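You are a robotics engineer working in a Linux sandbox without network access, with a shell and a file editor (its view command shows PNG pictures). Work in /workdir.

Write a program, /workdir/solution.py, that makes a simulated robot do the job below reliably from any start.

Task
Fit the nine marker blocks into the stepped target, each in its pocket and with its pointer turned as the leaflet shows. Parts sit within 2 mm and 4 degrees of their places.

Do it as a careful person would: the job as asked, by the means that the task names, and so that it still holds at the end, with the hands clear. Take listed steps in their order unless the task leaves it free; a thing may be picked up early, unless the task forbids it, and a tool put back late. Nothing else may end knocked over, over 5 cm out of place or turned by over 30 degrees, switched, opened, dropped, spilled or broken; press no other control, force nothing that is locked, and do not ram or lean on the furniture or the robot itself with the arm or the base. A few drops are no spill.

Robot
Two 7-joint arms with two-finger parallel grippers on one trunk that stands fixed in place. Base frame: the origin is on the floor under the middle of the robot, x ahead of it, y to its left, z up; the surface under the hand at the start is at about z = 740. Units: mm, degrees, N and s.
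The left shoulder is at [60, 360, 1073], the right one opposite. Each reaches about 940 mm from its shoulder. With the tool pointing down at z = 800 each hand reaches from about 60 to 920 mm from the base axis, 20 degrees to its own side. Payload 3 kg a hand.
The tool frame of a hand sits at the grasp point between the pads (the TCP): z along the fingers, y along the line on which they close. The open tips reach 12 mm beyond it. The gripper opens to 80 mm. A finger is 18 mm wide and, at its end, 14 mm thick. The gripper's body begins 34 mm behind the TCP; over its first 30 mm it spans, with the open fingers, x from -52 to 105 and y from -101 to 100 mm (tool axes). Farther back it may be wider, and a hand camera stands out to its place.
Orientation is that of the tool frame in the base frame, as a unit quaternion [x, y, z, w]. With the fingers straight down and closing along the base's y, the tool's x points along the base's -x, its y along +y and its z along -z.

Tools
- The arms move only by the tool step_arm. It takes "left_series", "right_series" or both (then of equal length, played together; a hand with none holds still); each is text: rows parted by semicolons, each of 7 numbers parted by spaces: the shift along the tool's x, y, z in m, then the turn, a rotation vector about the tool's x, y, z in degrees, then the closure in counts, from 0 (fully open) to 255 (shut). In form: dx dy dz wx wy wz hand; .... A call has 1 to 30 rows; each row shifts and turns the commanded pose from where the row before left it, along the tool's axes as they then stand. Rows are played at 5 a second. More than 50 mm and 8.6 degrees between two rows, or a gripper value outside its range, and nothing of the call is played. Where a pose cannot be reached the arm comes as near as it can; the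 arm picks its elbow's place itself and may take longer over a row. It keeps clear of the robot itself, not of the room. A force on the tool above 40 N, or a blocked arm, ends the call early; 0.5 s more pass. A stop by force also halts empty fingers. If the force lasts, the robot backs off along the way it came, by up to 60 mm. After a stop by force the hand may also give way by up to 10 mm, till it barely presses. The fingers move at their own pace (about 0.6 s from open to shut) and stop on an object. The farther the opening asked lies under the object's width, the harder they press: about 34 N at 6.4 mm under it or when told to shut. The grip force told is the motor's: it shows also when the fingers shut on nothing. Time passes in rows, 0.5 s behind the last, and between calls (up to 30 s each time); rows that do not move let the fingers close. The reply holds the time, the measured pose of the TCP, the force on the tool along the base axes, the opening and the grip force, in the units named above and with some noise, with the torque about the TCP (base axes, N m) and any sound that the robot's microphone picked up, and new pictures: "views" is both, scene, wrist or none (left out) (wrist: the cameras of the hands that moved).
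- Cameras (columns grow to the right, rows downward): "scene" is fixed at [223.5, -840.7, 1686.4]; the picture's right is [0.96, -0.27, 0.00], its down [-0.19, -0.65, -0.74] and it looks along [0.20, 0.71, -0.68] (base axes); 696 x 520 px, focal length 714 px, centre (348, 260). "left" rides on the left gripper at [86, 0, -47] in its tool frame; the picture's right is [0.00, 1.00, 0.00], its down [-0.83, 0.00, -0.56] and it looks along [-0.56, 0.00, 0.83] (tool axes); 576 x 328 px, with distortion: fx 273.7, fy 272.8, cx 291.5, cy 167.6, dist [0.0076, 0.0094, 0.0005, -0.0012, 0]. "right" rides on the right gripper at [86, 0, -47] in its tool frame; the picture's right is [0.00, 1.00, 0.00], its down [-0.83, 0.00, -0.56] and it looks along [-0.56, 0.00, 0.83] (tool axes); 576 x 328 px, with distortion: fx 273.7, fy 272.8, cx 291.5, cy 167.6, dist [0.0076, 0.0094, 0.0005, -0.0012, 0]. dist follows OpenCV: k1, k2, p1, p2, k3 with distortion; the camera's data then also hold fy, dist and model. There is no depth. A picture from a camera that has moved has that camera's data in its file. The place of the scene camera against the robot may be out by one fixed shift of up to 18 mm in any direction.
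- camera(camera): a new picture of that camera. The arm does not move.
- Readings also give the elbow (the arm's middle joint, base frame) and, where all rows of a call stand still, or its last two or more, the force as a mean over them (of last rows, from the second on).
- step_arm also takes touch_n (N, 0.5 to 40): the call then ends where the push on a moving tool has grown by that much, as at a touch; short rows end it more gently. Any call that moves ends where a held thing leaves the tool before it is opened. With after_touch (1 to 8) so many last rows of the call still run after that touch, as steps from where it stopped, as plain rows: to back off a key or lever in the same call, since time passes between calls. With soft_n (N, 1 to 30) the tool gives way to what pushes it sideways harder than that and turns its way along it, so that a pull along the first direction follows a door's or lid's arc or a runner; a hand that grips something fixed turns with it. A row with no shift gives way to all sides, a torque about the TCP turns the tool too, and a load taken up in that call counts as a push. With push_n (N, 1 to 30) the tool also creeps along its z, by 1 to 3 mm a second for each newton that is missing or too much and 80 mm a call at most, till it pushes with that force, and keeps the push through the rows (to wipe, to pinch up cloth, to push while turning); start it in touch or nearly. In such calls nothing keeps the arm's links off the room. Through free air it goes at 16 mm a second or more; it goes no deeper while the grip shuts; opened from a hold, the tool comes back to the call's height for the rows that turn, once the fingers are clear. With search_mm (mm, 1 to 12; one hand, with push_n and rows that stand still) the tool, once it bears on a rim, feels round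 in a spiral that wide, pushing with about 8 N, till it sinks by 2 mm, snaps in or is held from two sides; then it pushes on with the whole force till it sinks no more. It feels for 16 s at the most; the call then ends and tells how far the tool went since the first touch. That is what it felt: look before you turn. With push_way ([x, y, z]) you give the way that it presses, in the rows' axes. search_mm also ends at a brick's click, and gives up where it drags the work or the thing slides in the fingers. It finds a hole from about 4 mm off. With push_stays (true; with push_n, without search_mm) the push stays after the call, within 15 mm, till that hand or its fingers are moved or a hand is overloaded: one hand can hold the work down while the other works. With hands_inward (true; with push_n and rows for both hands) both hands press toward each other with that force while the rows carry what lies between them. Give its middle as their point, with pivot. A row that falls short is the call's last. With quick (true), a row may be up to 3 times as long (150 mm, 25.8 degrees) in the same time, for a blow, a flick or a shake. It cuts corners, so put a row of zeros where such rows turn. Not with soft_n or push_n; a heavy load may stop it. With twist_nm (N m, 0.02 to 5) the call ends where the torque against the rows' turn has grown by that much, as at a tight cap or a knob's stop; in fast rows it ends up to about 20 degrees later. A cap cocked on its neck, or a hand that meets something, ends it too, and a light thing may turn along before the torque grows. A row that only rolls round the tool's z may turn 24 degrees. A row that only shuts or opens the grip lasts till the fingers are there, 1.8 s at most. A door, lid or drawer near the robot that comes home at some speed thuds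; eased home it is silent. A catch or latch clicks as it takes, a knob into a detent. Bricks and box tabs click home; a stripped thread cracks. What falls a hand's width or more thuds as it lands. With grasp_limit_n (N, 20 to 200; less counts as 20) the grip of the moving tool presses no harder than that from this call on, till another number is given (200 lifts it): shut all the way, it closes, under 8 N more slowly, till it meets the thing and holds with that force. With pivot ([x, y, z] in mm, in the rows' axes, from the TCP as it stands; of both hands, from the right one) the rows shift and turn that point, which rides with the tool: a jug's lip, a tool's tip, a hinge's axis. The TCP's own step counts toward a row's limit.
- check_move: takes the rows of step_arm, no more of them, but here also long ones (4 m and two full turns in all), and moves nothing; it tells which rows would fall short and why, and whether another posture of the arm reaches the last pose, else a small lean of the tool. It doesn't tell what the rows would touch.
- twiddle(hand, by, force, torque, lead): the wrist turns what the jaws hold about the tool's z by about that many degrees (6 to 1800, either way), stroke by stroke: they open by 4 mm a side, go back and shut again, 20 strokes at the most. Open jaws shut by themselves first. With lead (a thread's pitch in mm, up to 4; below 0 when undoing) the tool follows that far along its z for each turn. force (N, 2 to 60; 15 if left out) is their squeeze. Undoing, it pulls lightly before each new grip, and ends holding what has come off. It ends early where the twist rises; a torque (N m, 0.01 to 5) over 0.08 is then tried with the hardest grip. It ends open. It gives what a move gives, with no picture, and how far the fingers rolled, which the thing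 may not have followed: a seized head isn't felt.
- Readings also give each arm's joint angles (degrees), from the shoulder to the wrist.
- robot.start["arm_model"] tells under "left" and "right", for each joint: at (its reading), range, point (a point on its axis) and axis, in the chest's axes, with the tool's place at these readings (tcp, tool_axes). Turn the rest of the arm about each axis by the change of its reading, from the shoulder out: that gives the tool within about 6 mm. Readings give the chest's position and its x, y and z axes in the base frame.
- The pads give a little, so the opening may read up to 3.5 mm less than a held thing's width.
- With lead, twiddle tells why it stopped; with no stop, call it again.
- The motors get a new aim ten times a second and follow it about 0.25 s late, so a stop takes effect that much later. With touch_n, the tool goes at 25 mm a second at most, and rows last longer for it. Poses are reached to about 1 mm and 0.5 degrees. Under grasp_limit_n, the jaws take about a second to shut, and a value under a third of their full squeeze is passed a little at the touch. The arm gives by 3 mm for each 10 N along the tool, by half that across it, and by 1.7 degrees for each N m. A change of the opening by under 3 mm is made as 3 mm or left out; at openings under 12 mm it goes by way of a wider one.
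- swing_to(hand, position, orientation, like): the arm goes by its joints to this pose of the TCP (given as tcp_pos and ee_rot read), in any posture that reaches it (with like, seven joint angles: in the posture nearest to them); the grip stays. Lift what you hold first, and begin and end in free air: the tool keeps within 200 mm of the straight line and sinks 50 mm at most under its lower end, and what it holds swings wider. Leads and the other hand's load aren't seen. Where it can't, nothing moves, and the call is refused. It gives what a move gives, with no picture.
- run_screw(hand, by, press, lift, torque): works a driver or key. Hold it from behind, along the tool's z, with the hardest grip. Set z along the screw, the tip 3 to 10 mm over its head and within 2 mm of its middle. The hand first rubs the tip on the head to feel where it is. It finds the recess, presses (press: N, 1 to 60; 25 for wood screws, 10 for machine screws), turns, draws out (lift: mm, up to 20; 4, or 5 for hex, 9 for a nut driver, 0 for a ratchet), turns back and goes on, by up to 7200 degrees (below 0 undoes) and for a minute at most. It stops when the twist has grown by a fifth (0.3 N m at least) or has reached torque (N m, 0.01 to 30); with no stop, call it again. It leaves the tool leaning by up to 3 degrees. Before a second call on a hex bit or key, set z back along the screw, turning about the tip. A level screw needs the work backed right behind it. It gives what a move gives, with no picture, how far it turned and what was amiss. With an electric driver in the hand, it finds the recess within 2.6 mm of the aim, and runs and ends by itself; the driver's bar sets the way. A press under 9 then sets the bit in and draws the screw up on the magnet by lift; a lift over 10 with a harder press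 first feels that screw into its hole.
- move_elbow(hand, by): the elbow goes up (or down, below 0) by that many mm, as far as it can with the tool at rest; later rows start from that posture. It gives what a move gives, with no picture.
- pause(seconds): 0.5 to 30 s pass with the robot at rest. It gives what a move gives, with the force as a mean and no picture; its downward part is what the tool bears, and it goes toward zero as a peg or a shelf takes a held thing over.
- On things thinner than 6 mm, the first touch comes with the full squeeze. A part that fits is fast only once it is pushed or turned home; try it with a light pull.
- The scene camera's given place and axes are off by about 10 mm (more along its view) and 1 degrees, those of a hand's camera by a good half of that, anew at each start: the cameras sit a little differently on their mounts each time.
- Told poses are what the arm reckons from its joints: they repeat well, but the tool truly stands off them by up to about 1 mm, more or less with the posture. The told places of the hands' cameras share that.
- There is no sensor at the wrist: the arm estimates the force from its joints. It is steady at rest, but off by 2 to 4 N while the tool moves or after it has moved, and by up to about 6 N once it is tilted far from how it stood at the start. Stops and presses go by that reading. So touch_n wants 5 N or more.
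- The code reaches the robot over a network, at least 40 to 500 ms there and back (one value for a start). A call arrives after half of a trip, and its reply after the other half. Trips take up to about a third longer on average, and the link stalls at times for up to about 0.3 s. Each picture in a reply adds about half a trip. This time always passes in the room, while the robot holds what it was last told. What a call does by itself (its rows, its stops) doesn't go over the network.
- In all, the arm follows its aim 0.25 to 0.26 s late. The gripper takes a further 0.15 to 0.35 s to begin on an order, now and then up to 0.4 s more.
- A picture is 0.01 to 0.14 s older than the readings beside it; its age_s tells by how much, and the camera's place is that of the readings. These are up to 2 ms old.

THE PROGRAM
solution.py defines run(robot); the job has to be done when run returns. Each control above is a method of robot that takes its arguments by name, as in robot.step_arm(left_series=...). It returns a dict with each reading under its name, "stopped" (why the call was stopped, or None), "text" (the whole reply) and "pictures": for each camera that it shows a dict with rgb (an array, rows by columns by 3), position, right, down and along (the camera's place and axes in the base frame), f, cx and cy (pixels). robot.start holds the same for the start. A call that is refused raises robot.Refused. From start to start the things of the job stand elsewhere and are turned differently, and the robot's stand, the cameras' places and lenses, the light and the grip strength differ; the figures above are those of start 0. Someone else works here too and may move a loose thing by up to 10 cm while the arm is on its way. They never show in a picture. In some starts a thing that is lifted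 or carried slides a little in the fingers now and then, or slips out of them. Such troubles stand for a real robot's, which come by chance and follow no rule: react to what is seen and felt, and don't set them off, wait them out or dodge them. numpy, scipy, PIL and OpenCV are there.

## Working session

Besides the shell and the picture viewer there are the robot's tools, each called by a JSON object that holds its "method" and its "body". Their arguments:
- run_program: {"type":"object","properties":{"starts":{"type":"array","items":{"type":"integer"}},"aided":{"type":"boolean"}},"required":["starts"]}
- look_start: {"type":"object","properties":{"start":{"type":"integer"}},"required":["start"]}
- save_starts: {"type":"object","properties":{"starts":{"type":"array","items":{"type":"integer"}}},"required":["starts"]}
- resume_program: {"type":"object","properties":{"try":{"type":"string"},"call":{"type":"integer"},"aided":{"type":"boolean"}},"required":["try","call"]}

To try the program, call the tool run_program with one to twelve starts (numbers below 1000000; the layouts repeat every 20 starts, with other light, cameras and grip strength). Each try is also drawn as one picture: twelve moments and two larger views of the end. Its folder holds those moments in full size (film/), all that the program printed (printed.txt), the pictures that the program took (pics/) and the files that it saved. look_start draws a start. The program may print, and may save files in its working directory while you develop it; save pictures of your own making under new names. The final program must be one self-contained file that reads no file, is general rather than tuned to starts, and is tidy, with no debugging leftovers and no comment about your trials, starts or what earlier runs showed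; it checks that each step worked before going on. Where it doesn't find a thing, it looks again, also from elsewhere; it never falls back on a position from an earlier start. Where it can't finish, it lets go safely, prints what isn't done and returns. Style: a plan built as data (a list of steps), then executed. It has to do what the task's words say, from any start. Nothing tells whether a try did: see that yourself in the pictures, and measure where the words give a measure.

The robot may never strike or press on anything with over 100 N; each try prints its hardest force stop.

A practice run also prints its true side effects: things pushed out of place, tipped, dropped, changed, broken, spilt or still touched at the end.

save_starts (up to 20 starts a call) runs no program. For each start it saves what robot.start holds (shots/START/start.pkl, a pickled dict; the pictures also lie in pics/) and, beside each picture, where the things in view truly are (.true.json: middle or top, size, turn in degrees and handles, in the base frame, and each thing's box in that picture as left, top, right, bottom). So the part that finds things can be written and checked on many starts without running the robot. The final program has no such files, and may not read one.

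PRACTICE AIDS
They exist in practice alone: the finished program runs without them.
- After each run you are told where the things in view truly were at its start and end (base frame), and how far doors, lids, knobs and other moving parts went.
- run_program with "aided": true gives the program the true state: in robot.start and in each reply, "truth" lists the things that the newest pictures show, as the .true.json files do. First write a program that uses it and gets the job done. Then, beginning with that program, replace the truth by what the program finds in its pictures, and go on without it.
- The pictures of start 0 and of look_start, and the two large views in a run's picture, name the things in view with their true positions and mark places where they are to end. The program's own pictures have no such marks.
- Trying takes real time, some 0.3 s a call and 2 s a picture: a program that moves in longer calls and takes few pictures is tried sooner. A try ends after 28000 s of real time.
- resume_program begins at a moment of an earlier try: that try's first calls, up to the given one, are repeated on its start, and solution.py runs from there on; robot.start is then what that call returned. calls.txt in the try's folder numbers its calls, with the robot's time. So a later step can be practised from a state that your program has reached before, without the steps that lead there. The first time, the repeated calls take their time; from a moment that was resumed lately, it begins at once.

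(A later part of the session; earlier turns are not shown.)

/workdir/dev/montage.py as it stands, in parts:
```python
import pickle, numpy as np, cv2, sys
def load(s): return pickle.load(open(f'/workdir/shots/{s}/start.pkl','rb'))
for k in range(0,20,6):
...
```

{"method": "run_program", "body": {"starts": [0], "aided": true}}

```text
start 0: the program ran to its end; ended at 18 s after 21 calls; force stops 0; side effects: none; picture: runs/003_start0/film.png
truly, at the start (base frame, mm): marker block middle [598.0, -151.0, 752.0], turned 137.0 degrees; marker block middle [524.0, 250.0, 752.0], turned 127.0 degrees; marker block middle [444.0, 227.0, 752.0], turned 1.0 degrees; marker block middle [367.0, 32.0, 752.0], turned -115.0 degrees; marker block middle [359.0, 120.0, 752.0], turned 139.0 degrees; marker block middle [596.0, 325.0, 752.0], turned -135.0 degrees; marker block middle [411.0, -182.0, 752.0], turned -3.0 degrees; marker block middle [319.0, 196.0, 752.0], turned -42.0 degrees; marker block middle [294.0, 47.0, 752.0], turned -126.0 degrees; leaflet middle [762.0, 52.0, 873.0], turned -84.0 degrees; pocket camera middle [535.0, 397.0, 754.0], turned -86.0 degrees; marker tin middle [444.0, 397.0, 752.0], turned -95.0 degrees; green plug middle [449.0, -324.0, 747.0], turned -90.0 degrees; green plug middle [449.0, -376.0, 747.0], turned -90.0 degrees; wiring chart middle [768.0, -560.0, 873.0], turned -90.0 degrees; brown mailer right lid wing middle [542.0, 559.0, 741.0], turned to 0.0 degrees (shut 90.0, open 0.0)
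truly, at the end (base frame, mm): marker block middle [598.0, -151.0, 752.0], turned 137.0 degrees; marker block middle [444.0, 227.0, 752.0], turned 1.0 degrees; marker block middle [367.0, 32.0, 752.0], turned -115.0 degrees; marker block middle [359.0, 120.0, 752.0], turned 139.0 degrees; marker block middle [411.0, -182.0, 752.0], turned -3.0 degrees; marker block middle [319.0, 196.0, 752.0], turned -42.0 degrees; marker block middle [294.0, 47.0, 752.0], turned -126.0 degrees; red plug middle [447.0, -429.0, 747.0], turned -90.0 degrees; green plug middle [449.0, -376.0, 747.0], turned -90.0 degrees; red plug middle [447.0, -481.0, 747.0], turned -90.0 degrees; green plug middle [449.0, -324.0, 747.0], turned -90.0 degrees; red lead middle [350.0, -455.0, 743.0]; green lead middle [349.0, -350.0, 743.0]; leaflet middle [762.0, 52.0, 873.0], turned -84.0 degrees; wiring chart middle [768.0, -560.0, 873.0], turned -90.0 degrees
truly, parts that move: brown mailer right lid wing turns from 90 (shut) to 0 (open) degrees: 0 at the start, 0 to 0 on the way, 0 at the end; brown mailer right inner wall turns from 90 (shut) to 0 (open) degrees: 0 at the start, 0 to 0 on the way, 0 at the end
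0], 'pivot': [540.0, 578.0, 741.0], 'now': 0.0, 'shut_open': [90.0, 0.0]}]
go right [ 450. -420. 1050.] err [-0.2 -0.3  0.4] [ 0.11 -0.23  0.11] t 2.0 None [-0.9, 2.2, -0.4] 80.0 [-3.0, -25.8, -5.7, 148.1, -2.7, 57.4, -6.7]
time_s: 2.0
left_tcp_pos: [609.0, 236.3, 1006.7]
left_ee_rot: [0.0, 1.0, 0.0, -0.001]
left_force: [0.8, -0.2, 0.1]
left_torque: [-0.15, 0.08, -0.04]
left_grip_width: 80.0
left_gripper_force: 0.2
left_joint angles: [7.3, 6.5, 5.5, 120.3, -0.8, 53.3, 13.3]
left_elbow: [175.1, 337.0, 1378.0]
right_tcp_pos: [449.8, -420.3, 1050.4]
right_ee_rot: [-0.001, 1.0, 0.001, 0.002]
right_force: [-0.9, 2.2, -0.4]
right_torque: [-0.16, -0.19, 0.01]
right_grip_width: 80.0
right_gripper_force: 0.0
right_joint angles: [-3.0, -25.8, -5.7, 148.1, -2.7, 57.4, -6.7]
right_elbow: [-3.9, -365.0, 1393.0]
right joints allow a turn about the tool's z of: [180.0, -250.0]
chest position: [0.1, 0.1, 1073.1]
chest axes: [[1.0, -0.0001, -0.0001], [0.0001, 1.0, -0.0001], [0.0001, 0.0001, 1.0]]
dict_keys(['stopped', 'text', 'taken', 'truth', 'pictures'])
taken
go left [ 450.  200. 1050.] err [-0.4  0.1  0. ] [ 0.   -0.11  0.11] t 3.8 None [-0.1, -1.3, 0.5] 80.0 [12.1, -20.9, 9.8, 143.8, 4.1, 56.8, 19.1]
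go left [ 400.   50. 1050.] err [-0.4 -0.7  0.5] [ 0.21 -0.08 -0.15] t 5.2 None [-0.3, 1.8, 0.2] 80.0 [19.4, -4.6, 18.0, 124.8, 13.5, 76.2, 31.8]
go left [560.  50. 950.] err [ 0.3  0.1 -1. ] [-0.34  0.18  0.07] t 6.9 None [-0.9, 0.1, 1.9] 80.0 [16.4, 28.0, 13.5, 96.6, 6.3, 78.1, 27.1]
go left [540.  50. 870.] err [-0.3  0.1  0.8] [ 0.12 -0.02  0.1 ] t 8.4 None [0.5, -0.5, 0.4] 80.0 [20.2, 24.5, 12.0, 115.9, 0.3, 48.7, 31.4]
go left [540.  50. 830.] err [-0.6  0.  -0.5] [ 0.11  0.11 -0.11] t 9.6 None [-0.2, 0.7, 2.5] 80.0 [24.2, 26.3, 8.4, 122.4, -7.0, 31.9, 37.6]
go left [ 600. -100.  900.] err [0.6 0.2 0.2] [ 0.25  0.17 -0.07] t 11.4 None [-0.3, -0.6, 0.9] 80.0 [41.5, 35.0, 0.5, 96.8, -18.2, 39.7, 61.1]
go left [ 650. -100.  870.] err [-0.1  0.2  1.4] [-0.42  0.02 -0.16] t 12.7 None [-0.2, -0.9, 1.6] 80.0 [38.8, 43.8, 0.6, 86.5, -16.9, 40.0, 57.2]
go left [ 600.   30. 1000.] err [-1.5  0.  -1.7] [-0.02 -0.08  0.05] t 14.6 None [-0.6, -0.1, 0.1] 80.0 [35.8, 12.6, -2.7, 118.1, -21.0, 35.3, 54.9]
go left [400.  50. 900.] err [ 0.1 -1.5 -0.2] [ 0.23 -0.55 -0.04] t 16.6 None [0.9, -1.1, 1.1] 80.0 [31.6, 8.9, 7.2, 133.2, 13.4, 54.3, 29.5]
go left [360. 100. 850.] err [0.6 0.8 0. ] [-0.28  0.15  0.4 ] t 17.9 None [-0.6, 0.5, 1.2] 80.0 [30.1, 7.3, 6.9, 145.6, 16.4, 44.4, 23.9]
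```

```bash
cd /workdir; ls -R runs/003_start0 | head -60; head -c 1500 runs/003_start0/printed.txt; echo; cat runs/003_start0/calls.txt | cut -c1-200 | head -8
```

```text
runs/003_start0:
calls.txt
film
film.png
log.pkl
pics
printed.txt
solution.py

runs/003_start0/film:
00_0s.png
01_0s.png
02_5s.png
03_5s.png
04_5s.png
05_11s.png
06_11s.png
07_17s.png
08_17s.png
09_17s.png
10_18s.png
11_18s.png

runs/003_start0/pics:
000_left.json
000_left.png
000_right.json
000_right.png
000_scene.json
000_scene.png
002_left.json
002_left.png
006_left.json
006_left.png
008_left.json
008_left.png
010_left.json
010_left.png
012_left.json
012_left.png
015_left.json
015_left.png
017_left.json
017_left.png
019_left.json
019_left.png
022_left.json
022_left.png
024_left.json
024_left.png
/workdir/runs/003_start0 ['.link', 'solution.py', 'printed.txt', 'pics'] True
[{'name': 'marker block', 'centre': [598.0, -151.0, 752.0], 'size': [40.0, 40.0, 24.0], 'yaw': 137.0, 'tilt': 0, 'foot_top_z': [740.0, 764.0]}, {'name': 'marker block', 'centre': [524.0, 250.0, 752.0], 'size': [40.0, 40.0, 24.0], 'yaw': 127.0, 'tilt': 0, 'foot_top_z': [740.0, 764.0]}, {'name': 'marker block', 'centre': [444.0, 227.0, 752.0], 'size': [40.0, 40.0, 24.0], 'yaw': 1.0, 'tilt': 0, 'foot_top_z': [740.0, 764.0]}, {'name': 'marker block', 'centre': [367.0, 32.0, 752.0], 'size': [40.0, 40.0, 24.0], 'yaw': -115.0, 'tilt': 0, 'foot_top_z': [740.0, 764.0]}, {'name': 'marker block', 'centre': [359.0, 120.0, 752.0], 'size': [40.0, 40.0, 24.0], 'yaw': 139.0, 'tilt': 0, 'foot_top_z': [740.0, 764.0]}, {'name': 'marker block', 'centre': [596.0, 325.0, 752.0], 'size': [40.0, 40.0, 24.0], 'yaw': -135.0, 'tilt': 4, 'foot_top_z': [738.0, 765.0]}, {'name': 'marker block', 'centre': [411.0, -182.0, 752.0], 'size': [40.0, 40.0, 24.0], 'yaw':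 -3.0, 'tilt': 0, 'foot_top_z': [740.0, 764.0]}, {'name': 'marker block', 'centre': [319.0, 196.0, 752.0], 'size': [40.0, 40.0, 24.0], 'yaw': -42.0, 'tilt': 0, 'foot_top_z': [740.0, 764.0]}, {'name': 'marker block', 'centre': [294.0, 47.0, 752.0], 'size': [40.0, 40.0, 24.0], 'yaw': -126.0, 'tilt': 0, 'foot_top_z': [740.0, 764.0]}, {'name': 'leaflet', 'centre': [762.0, 52.0, 873.0], 'size': [420.0, 193.0, 265.0], 'yaw': -84.0, 'tilt': 0, 'foot_top_z': [740.0, 1005.0]}, {'n
1 2.0 s step_arm
2 2.1 s camera
3 3.8 s step_arm
4 5.2 s step_arm
5 5.3 s camera
6 6.9 s step_arm
7 7.0 s camera
8 8.4 s step_arm
```

```bash
cd /workdir; python3 - <<'EOF'
import pickle,cv2,numpy as np
L=pickle.load(open('runs/003_start0/log.pkl','rb'))
ims={t:r['pictures'][h]['rgb'][:,:,::-1] for t,h,l,r in L}
def up(t): return cv2.resize(ims[t][::-1,::-1],None,fx=1.75,fy=1.75,interpolation=cv2.INTER_CUBIC)
cv2.imwrite('view/a.png',np.vstack([np.hstack([up('over'),up('target')]),np.hstack([up('target2'),up('target3')]),np.hstack([up('blocks'),up('blocks2')])]))
cv2.imwrite('view/b.png',np.vstack([np.hstack([up('leaf'),up('leaf3')])]))
cv2.imwrite('view/c.png',cv2.resize(ims['leaf2'][::-1,::-1],None,fx=3,fy=3,interpolation=cv2.INTER_CUBIC))
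print({k:v for k,v in L[0][3]['pictures']['left'].items() if k!='rgb'})
EOF
```

```text
{'position': array([ 336.1,   47.4, 1123.8]), 'right': array([1.4e-03, 1.0e+00, 4.0e-04]), 'down': array([ 0.969 , -0.0014,  0.2471]), 'along': array([ 2.471e-01,  1.000e-04, -9.690e-01]), 'f': 273.7, 'cx': 291.5, 'cy': 167.6, 'fy': 272.8, 'dist': array([ 0.0076,  0.0094,  0.0005, -0.0012,  0.    ]), 'model': 'radial', 'age_s': 0.097}
```

View /workdir/view/a.png

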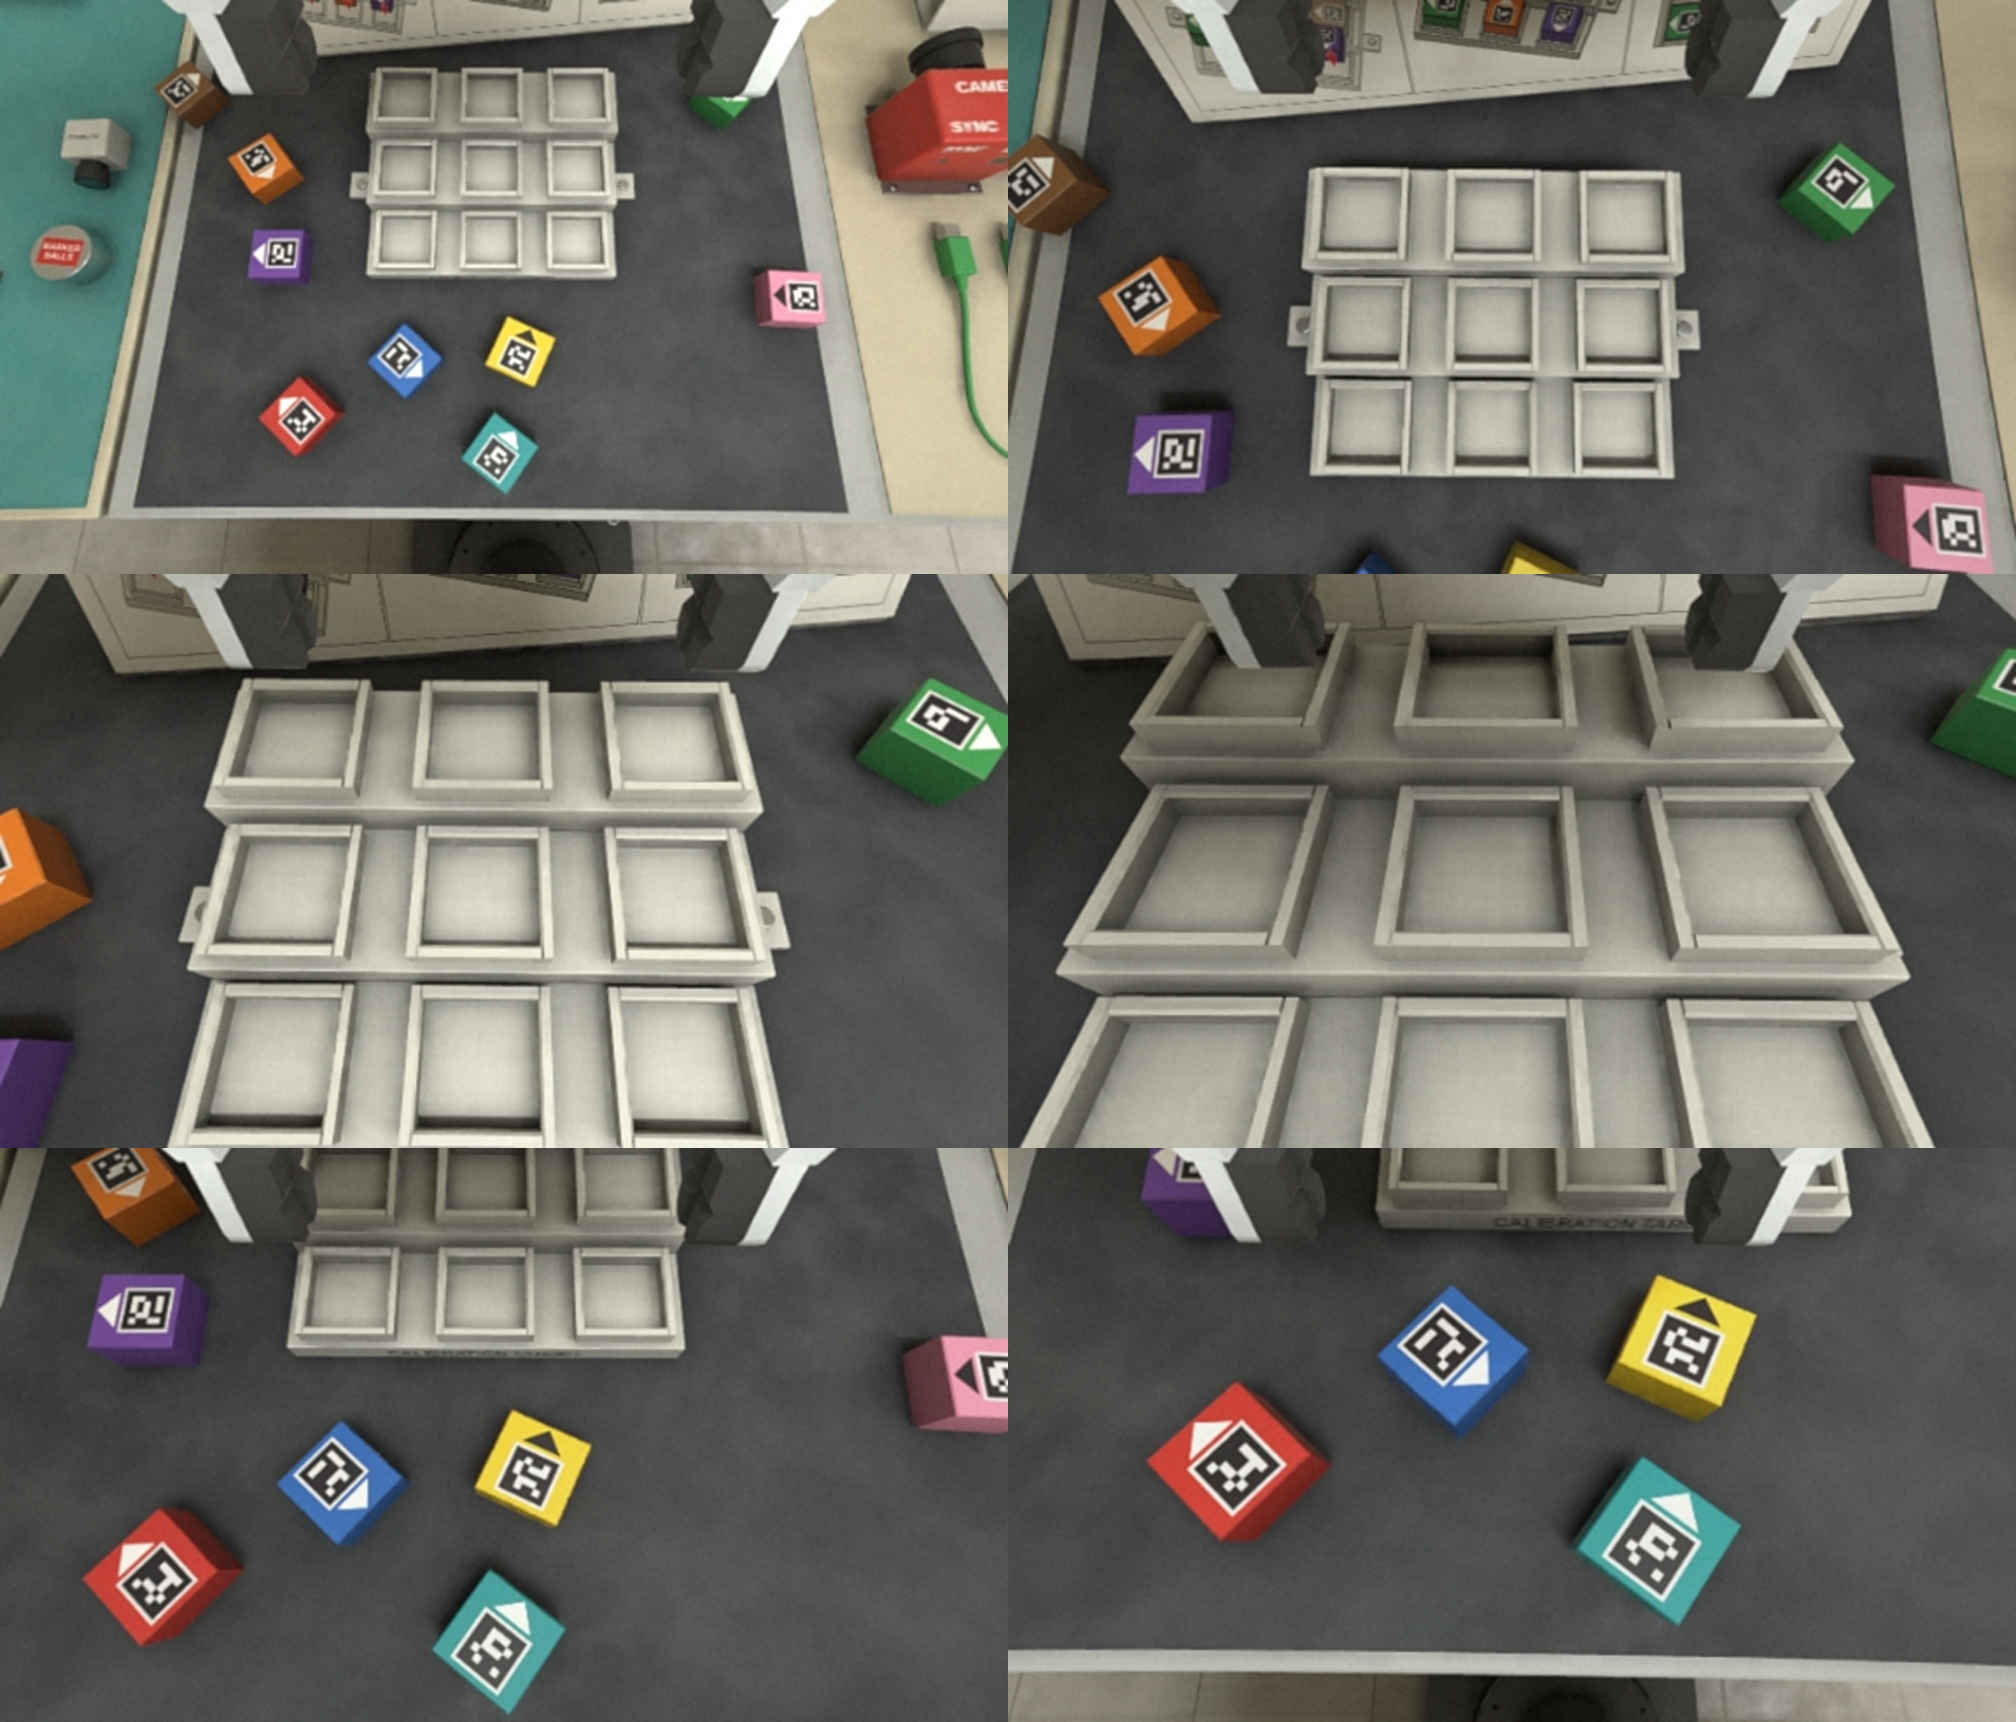

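View /workdir/view/b.png

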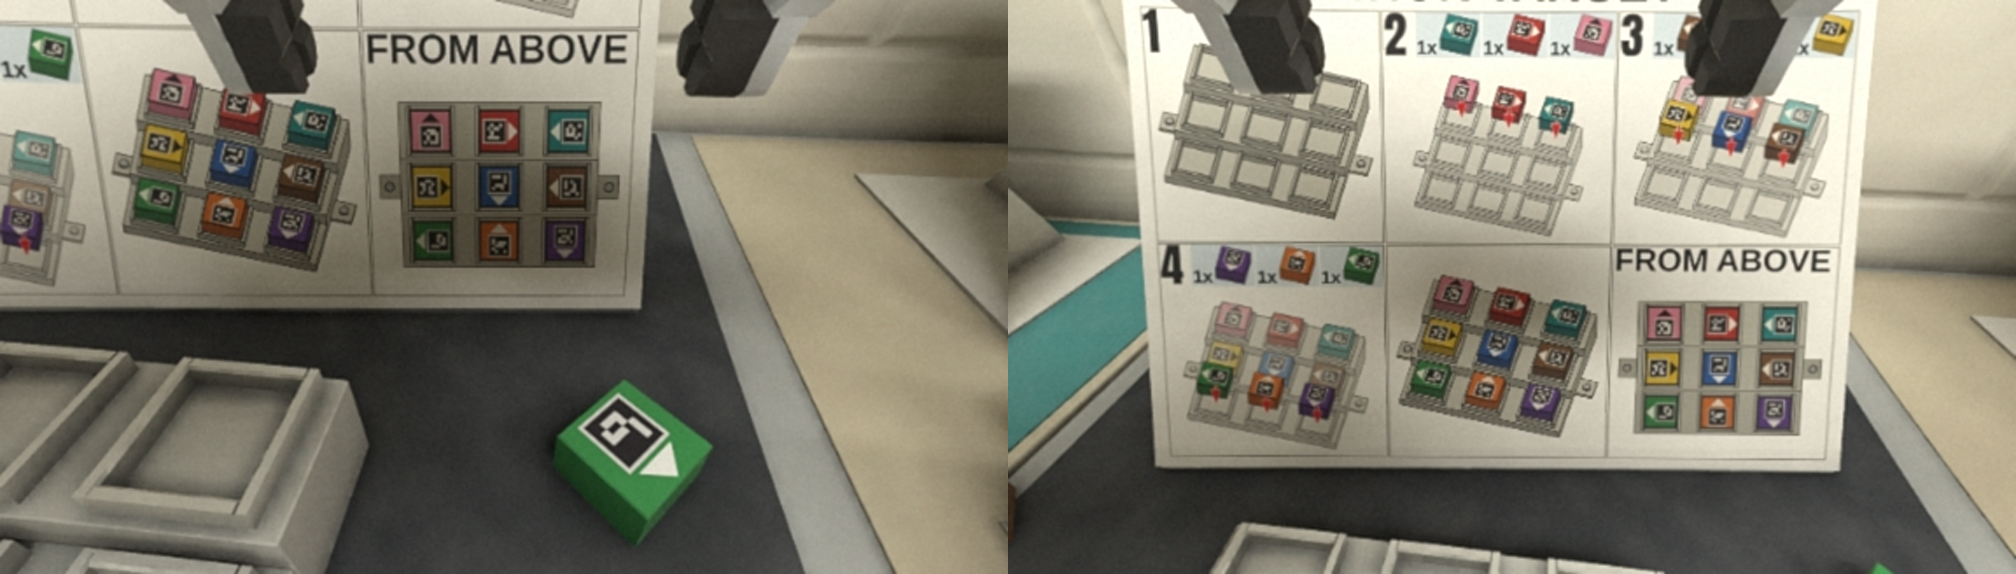

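View /workdir/view/c.png

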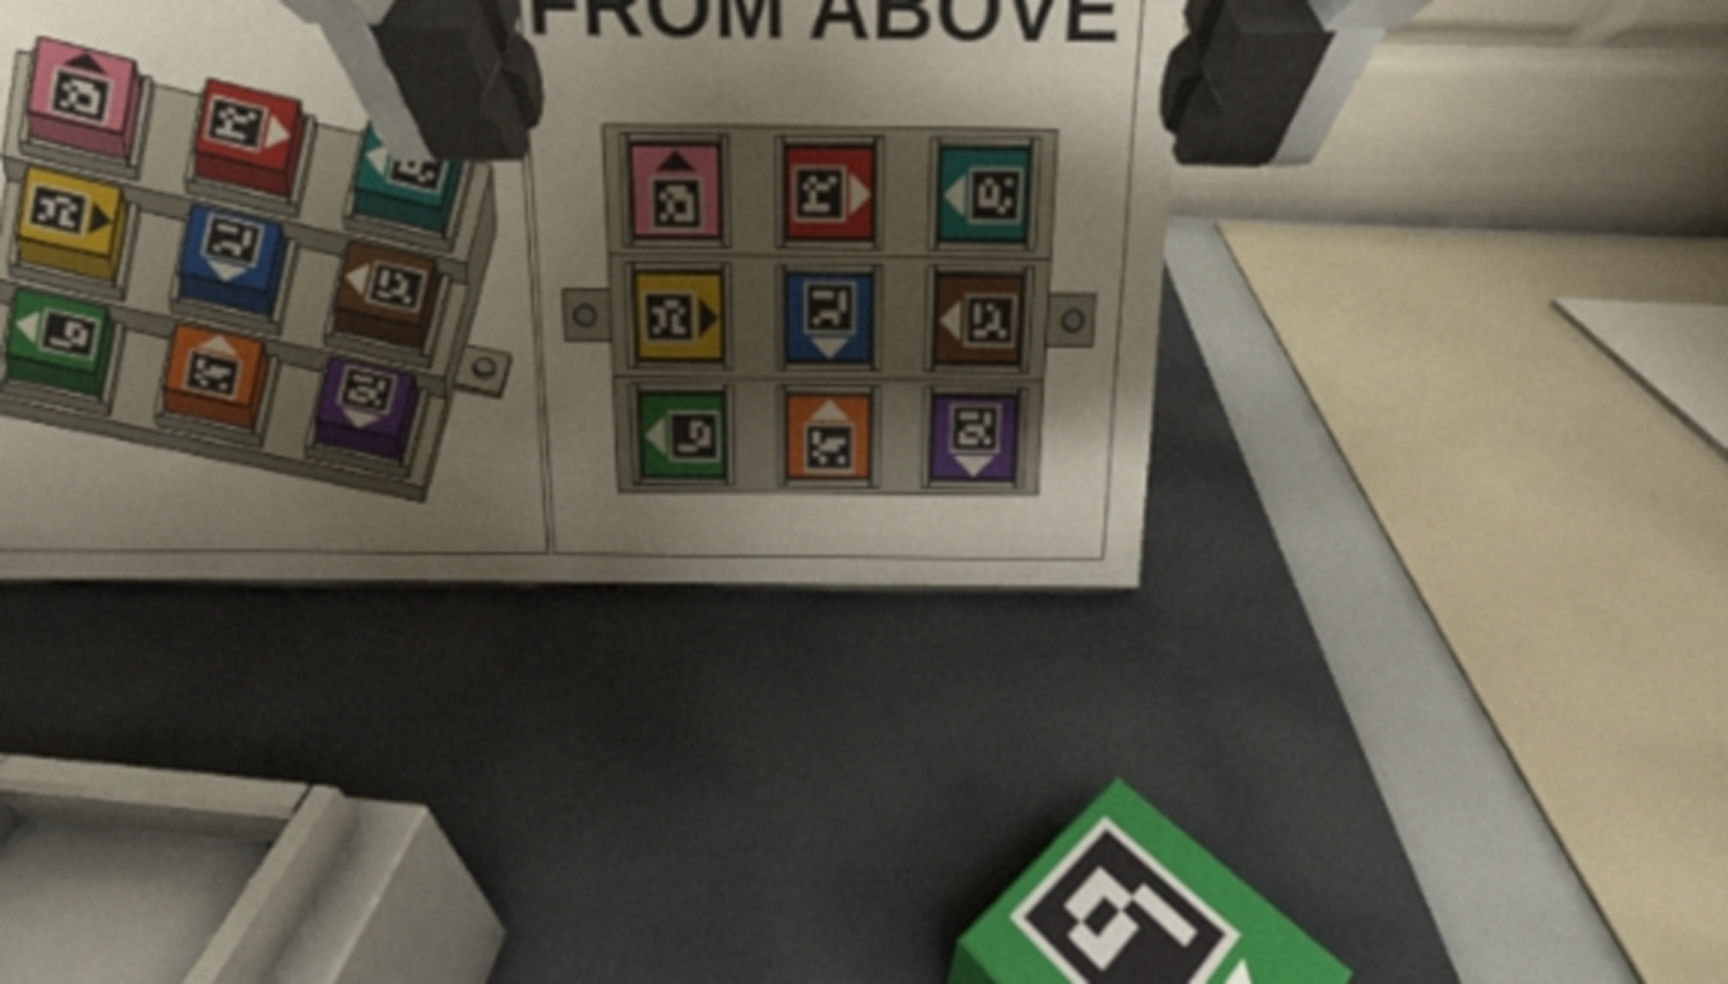

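```bash
cd /workdir; python3 - <<'EOF'
import pickle,cv2,numpy as np
L=pickle.load(open('runs/003_start0/log.pkl','rb'))
ims={t:r['pictures'][h]['rgb'][:,:,::-1] for t,h,l,r in L}
im=cv2.resize(ims['blocks2'],None,fx=3,fy=3,interpolation=cv2.INTER_CUBIC)
for n in dir(cv2.aruco):
    if n.startswith('DICT_'):
        d=cv2.aruco.ArucoDetector(cv2.aruco.getPredefinedDictionary(getattr(cv2.aruco,n)))
        c,i,r=d.detectMarkers(im)
        if i is not None: print(n,i.ravel())
a=cv2.resize(ims['target3'][::-1,::-1][110:260,180:400],None,fx=6,fy=6,interpolation=cv2.INTER_CUBIC)
b=cv2.resize(ims['blocks2'][::-1,::-1][60:210,190:410],None,fx=6,fy=6,interpolation=cv2.INTER_CUBIC)
cv2.imwrite('view/a.png',np.vstack([a,b]))
# leaflet panels through SIFT homography
ref=cv2.resize(ims['leaf3'][::-1,::-1],None,fx=2,fy=2,interpolation=cv2.INTER_CUBIC)
sift=cv2.SIFT_create(contrastThreshold=0.01)
mask=np.zeros(ref.shape[:2],np.uint8); mask[110:530,170:960]=255
k0,d0=sift.detectAndCompute(cv2.cvtColor(ref,cv2.COLOR_BGR2GRAY),mask)
tiles=[]
for s in range(20):
    P=pickle.load(open(f'shots/{s}/start.pkl','rb'))['pictures']
    best=None
    for c in P:
        im=cv2.resize(P[c]['rgb'][:,:,::-1],None,fx=2,fy=2,interpolation=cv2.INTER_CUBIC)
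        k,d=sift.detectAndCompute(cv2.cvtColor(im,cv2.COLOR_BGR2GRAY),None)
        m=[a for a,b in cv2.BFMatcher().knnMatch(d0,d,k=2) if a.distance<0.85*b.distance]
        if len(m)<8: continue
        H,inl=cv2.findHomography(np.float32([k0[x.queryIdx].pt for x in m]),np.float32([k[x.trainIdx].pt for x in m]),cv2.RANSAC,4)
        if H is None: continue
        n=sum(1 for x,i in zip(m,inl) if i and k0[x.queryIdx].pt[0]>700 and k0[x.queryIdx].pt[1]>280)+0.1*inl.sum()
        if best is None or n>best[0]:
            T=np.array([[0.55,0,700],[0,0.55,315],[0,0,1]])
            best=(n,cv2.warpPerspective(im,H@T,(400,360),flags=cv2.WARP_INVERSE_MAP|cv2.INTER_CUBIC))
    t=best[1].copy(); cv2.putText(t,str(s),(5,25),0,1,(0,0,255),2); tiles.append(t)
cv2.imwrite('view/b.png',np.vstack([np.hstack(tiles[i:i+5]) for i in range(0,20,5)]))
EOF
```

```text
DICT_4X4_1000 [263]
DICT_ARUCO_MIP_36H12 [145  98]
DICT_ARUCO_MIP_36h12 [145  98]
DICT_ARUCO_ORIGINAL [946 166 705 590]
```

View /workdir/view/a.png

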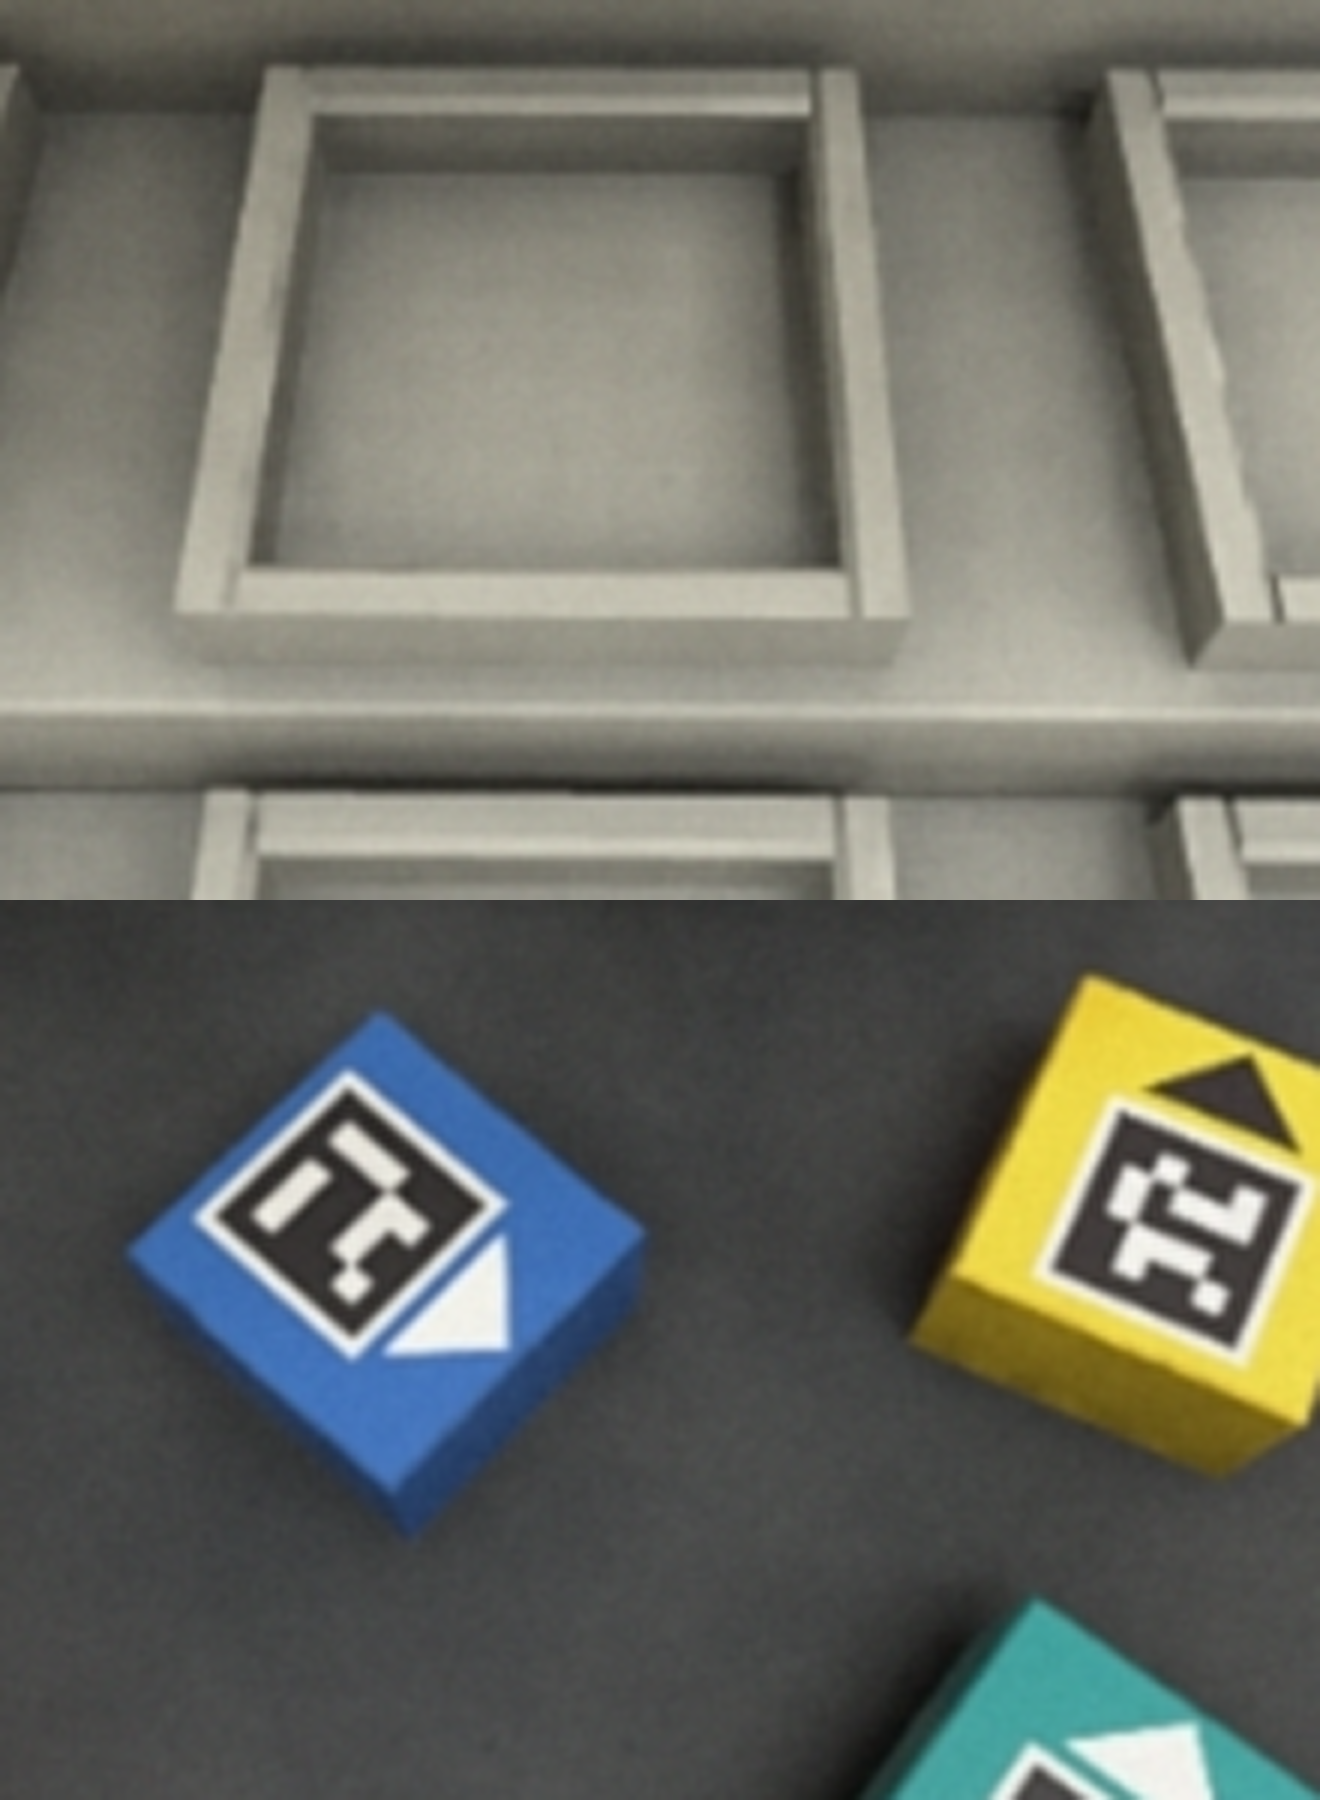

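View /workdir/view/b.png

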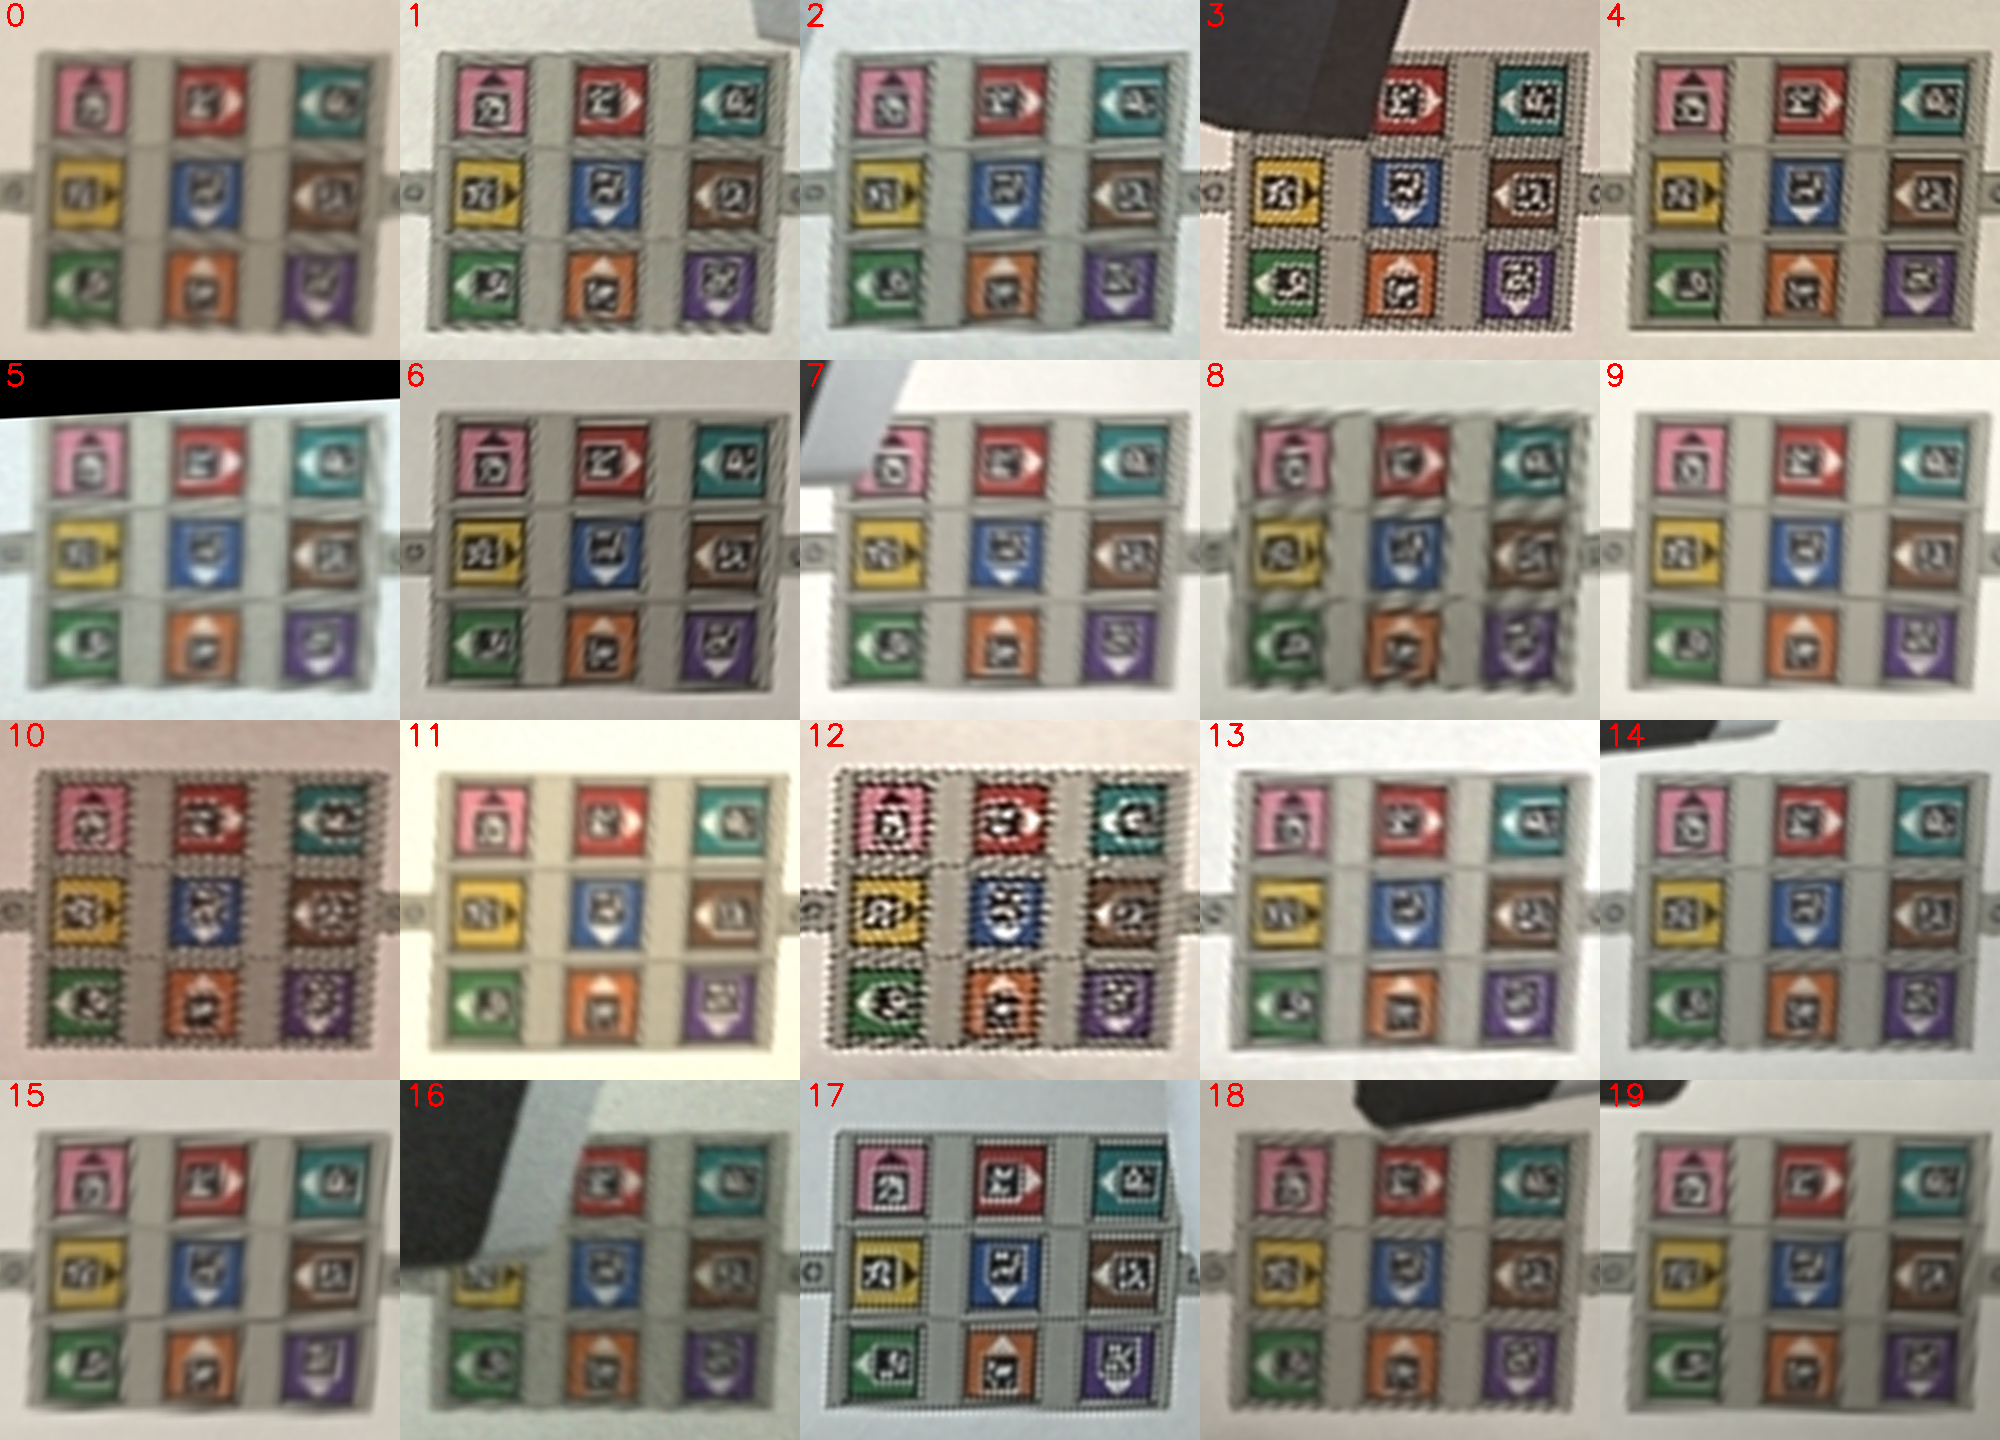

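```bash
cd /workdir; cat > dev/cam.py <<'EOF'
import numpy as np, cv2, pickle
from scipy.spatial.transform import Rotation as Rot
def camR(p):
    R=np.stack([p['right'],p['down'],p['along']],1); u,_,v=np.linalg.svd(R); return u@v
def proj_cam(p,X):
    x=X[...,0]/X[...,2]; y=X[...,1]/X[...,2]
    if 'dist' in p:
        k1,k2,p1,p2,k3=p['dist']; r2=x*x+y*y; g=1+k1*r2+k2*r2*r2+k3*r2**3
        x,y=x*g+2*p1*x*y+p2*(r2+2*x*x), y*g+p1*(r2+2*y*y)+2*p2*x*y
    return np.stack([p['f']*x+p['cx'],p.get('fy',p['f'])*y+p['cy']],-1)
def proj(p,P): return proj_cam(p,(np.asarray(P,float)-p['position'])@camR(p))
def back(p,uv,z):
    K=np.array([[p['f'],0,p['cx']],[0,p.get('fy',p['f']),p['cy']],[0,0,1]])
    n=cv2.undistortPoints(np.array(uv,float).reshape(-1,1,2),K,p.get('dist',np.zeros(5))).reshape(-1,2)
    d=np.c_[n,np.ones(len(n))]@camR(p).T
    return p['position']+d*((z-p['position'][2])/d[:,2])[:,None]
def tri(obs):
    A=np.zeros((3,3));b=np.zeros(3)
    for p,uv in obs:
        d=back(p,[uv],0)[0]-p['position']; d/=np.linalg.norm(d); M=np.eye(3)-np.outer(d,d); A+=M; b+=M@p['position']
    return np.linalg.solve(A,b)
EOF
python3 - <<'EOF'
import sys; sys.path.insert(0,'dev')
from cam import *
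L=pickle.load(open('runs/003_start0/log.pkl','rb'))
P={t:r['pictures'][h] for t,h,l,r in L}
def uv(t,x,y):
    ox,oy={'over':(0,0),'target':(1008,0),'target2':(0,574),'target3':(1008,574),'blocks':(0,1148)}[t]
    return (P[t],(575.5-(x-ox+.5)/1.75,327.5-(y-oy+.5)/1.75))
np.set_printoptions(precision=1,suppress=True)
print('mid pocket outer corners')
for a,b,c in [((1448,279),(414,828),(1405,787)),((1538,279),(549,828),(1574,787)),((1448,369),(407,956),(1375,945)),((1538,369),(553,958),(1587,946))]:
    print(tri([uv('target',*a),uv('target2',*b),uv('target3',*c)]))
print('back mid pocket near corners')
for a,b,c in [((1447,261),(413,787),(1395,726)),((1541,262),(552,789),(1577,728))]:
    print(tri([uv('target',*a),uv('target2',*b),uv('target3',*c)]))
print('front mid pocket far corners')
for a,b,c in [((1449,381),(412,986),(1381,998)),((1535,382),(550,987),(1582,1000))]:
    print(tri([uv('target',*a),uv('target2',*b),uv('target3',*c)]))
print('step corners')
for a,b,c in [((1303,270),(204,805),(1121,757)),((1685,273),(763,809),(1854,761)),((1307,373),(188,969),(1056,972)),((1679,376),(775,975),(1910,976))]:
    print(tri([uv('target',*a),uv('target2',*b),uv('target3',*c)]))
EOF
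```

```text
mid pocket outer corners
[543.3  77.3 778.4]
[543.6  29.8 778. ]
[496.4  76.6 780.4]
[496.7  30.5 777.9]
back mid pocket near corners
[549.9  76.5 794.5]
[549.9  30.  793.5]
front mid pocket far corners
[489.6  77.4 765.3]
[489.5  30.6 763.6]
step corners
[546.9 150.  786.6]
[547.  -44.6 784.3]
[494.1 150.9 770.7]
[493.5 -45.2 767.3]
```

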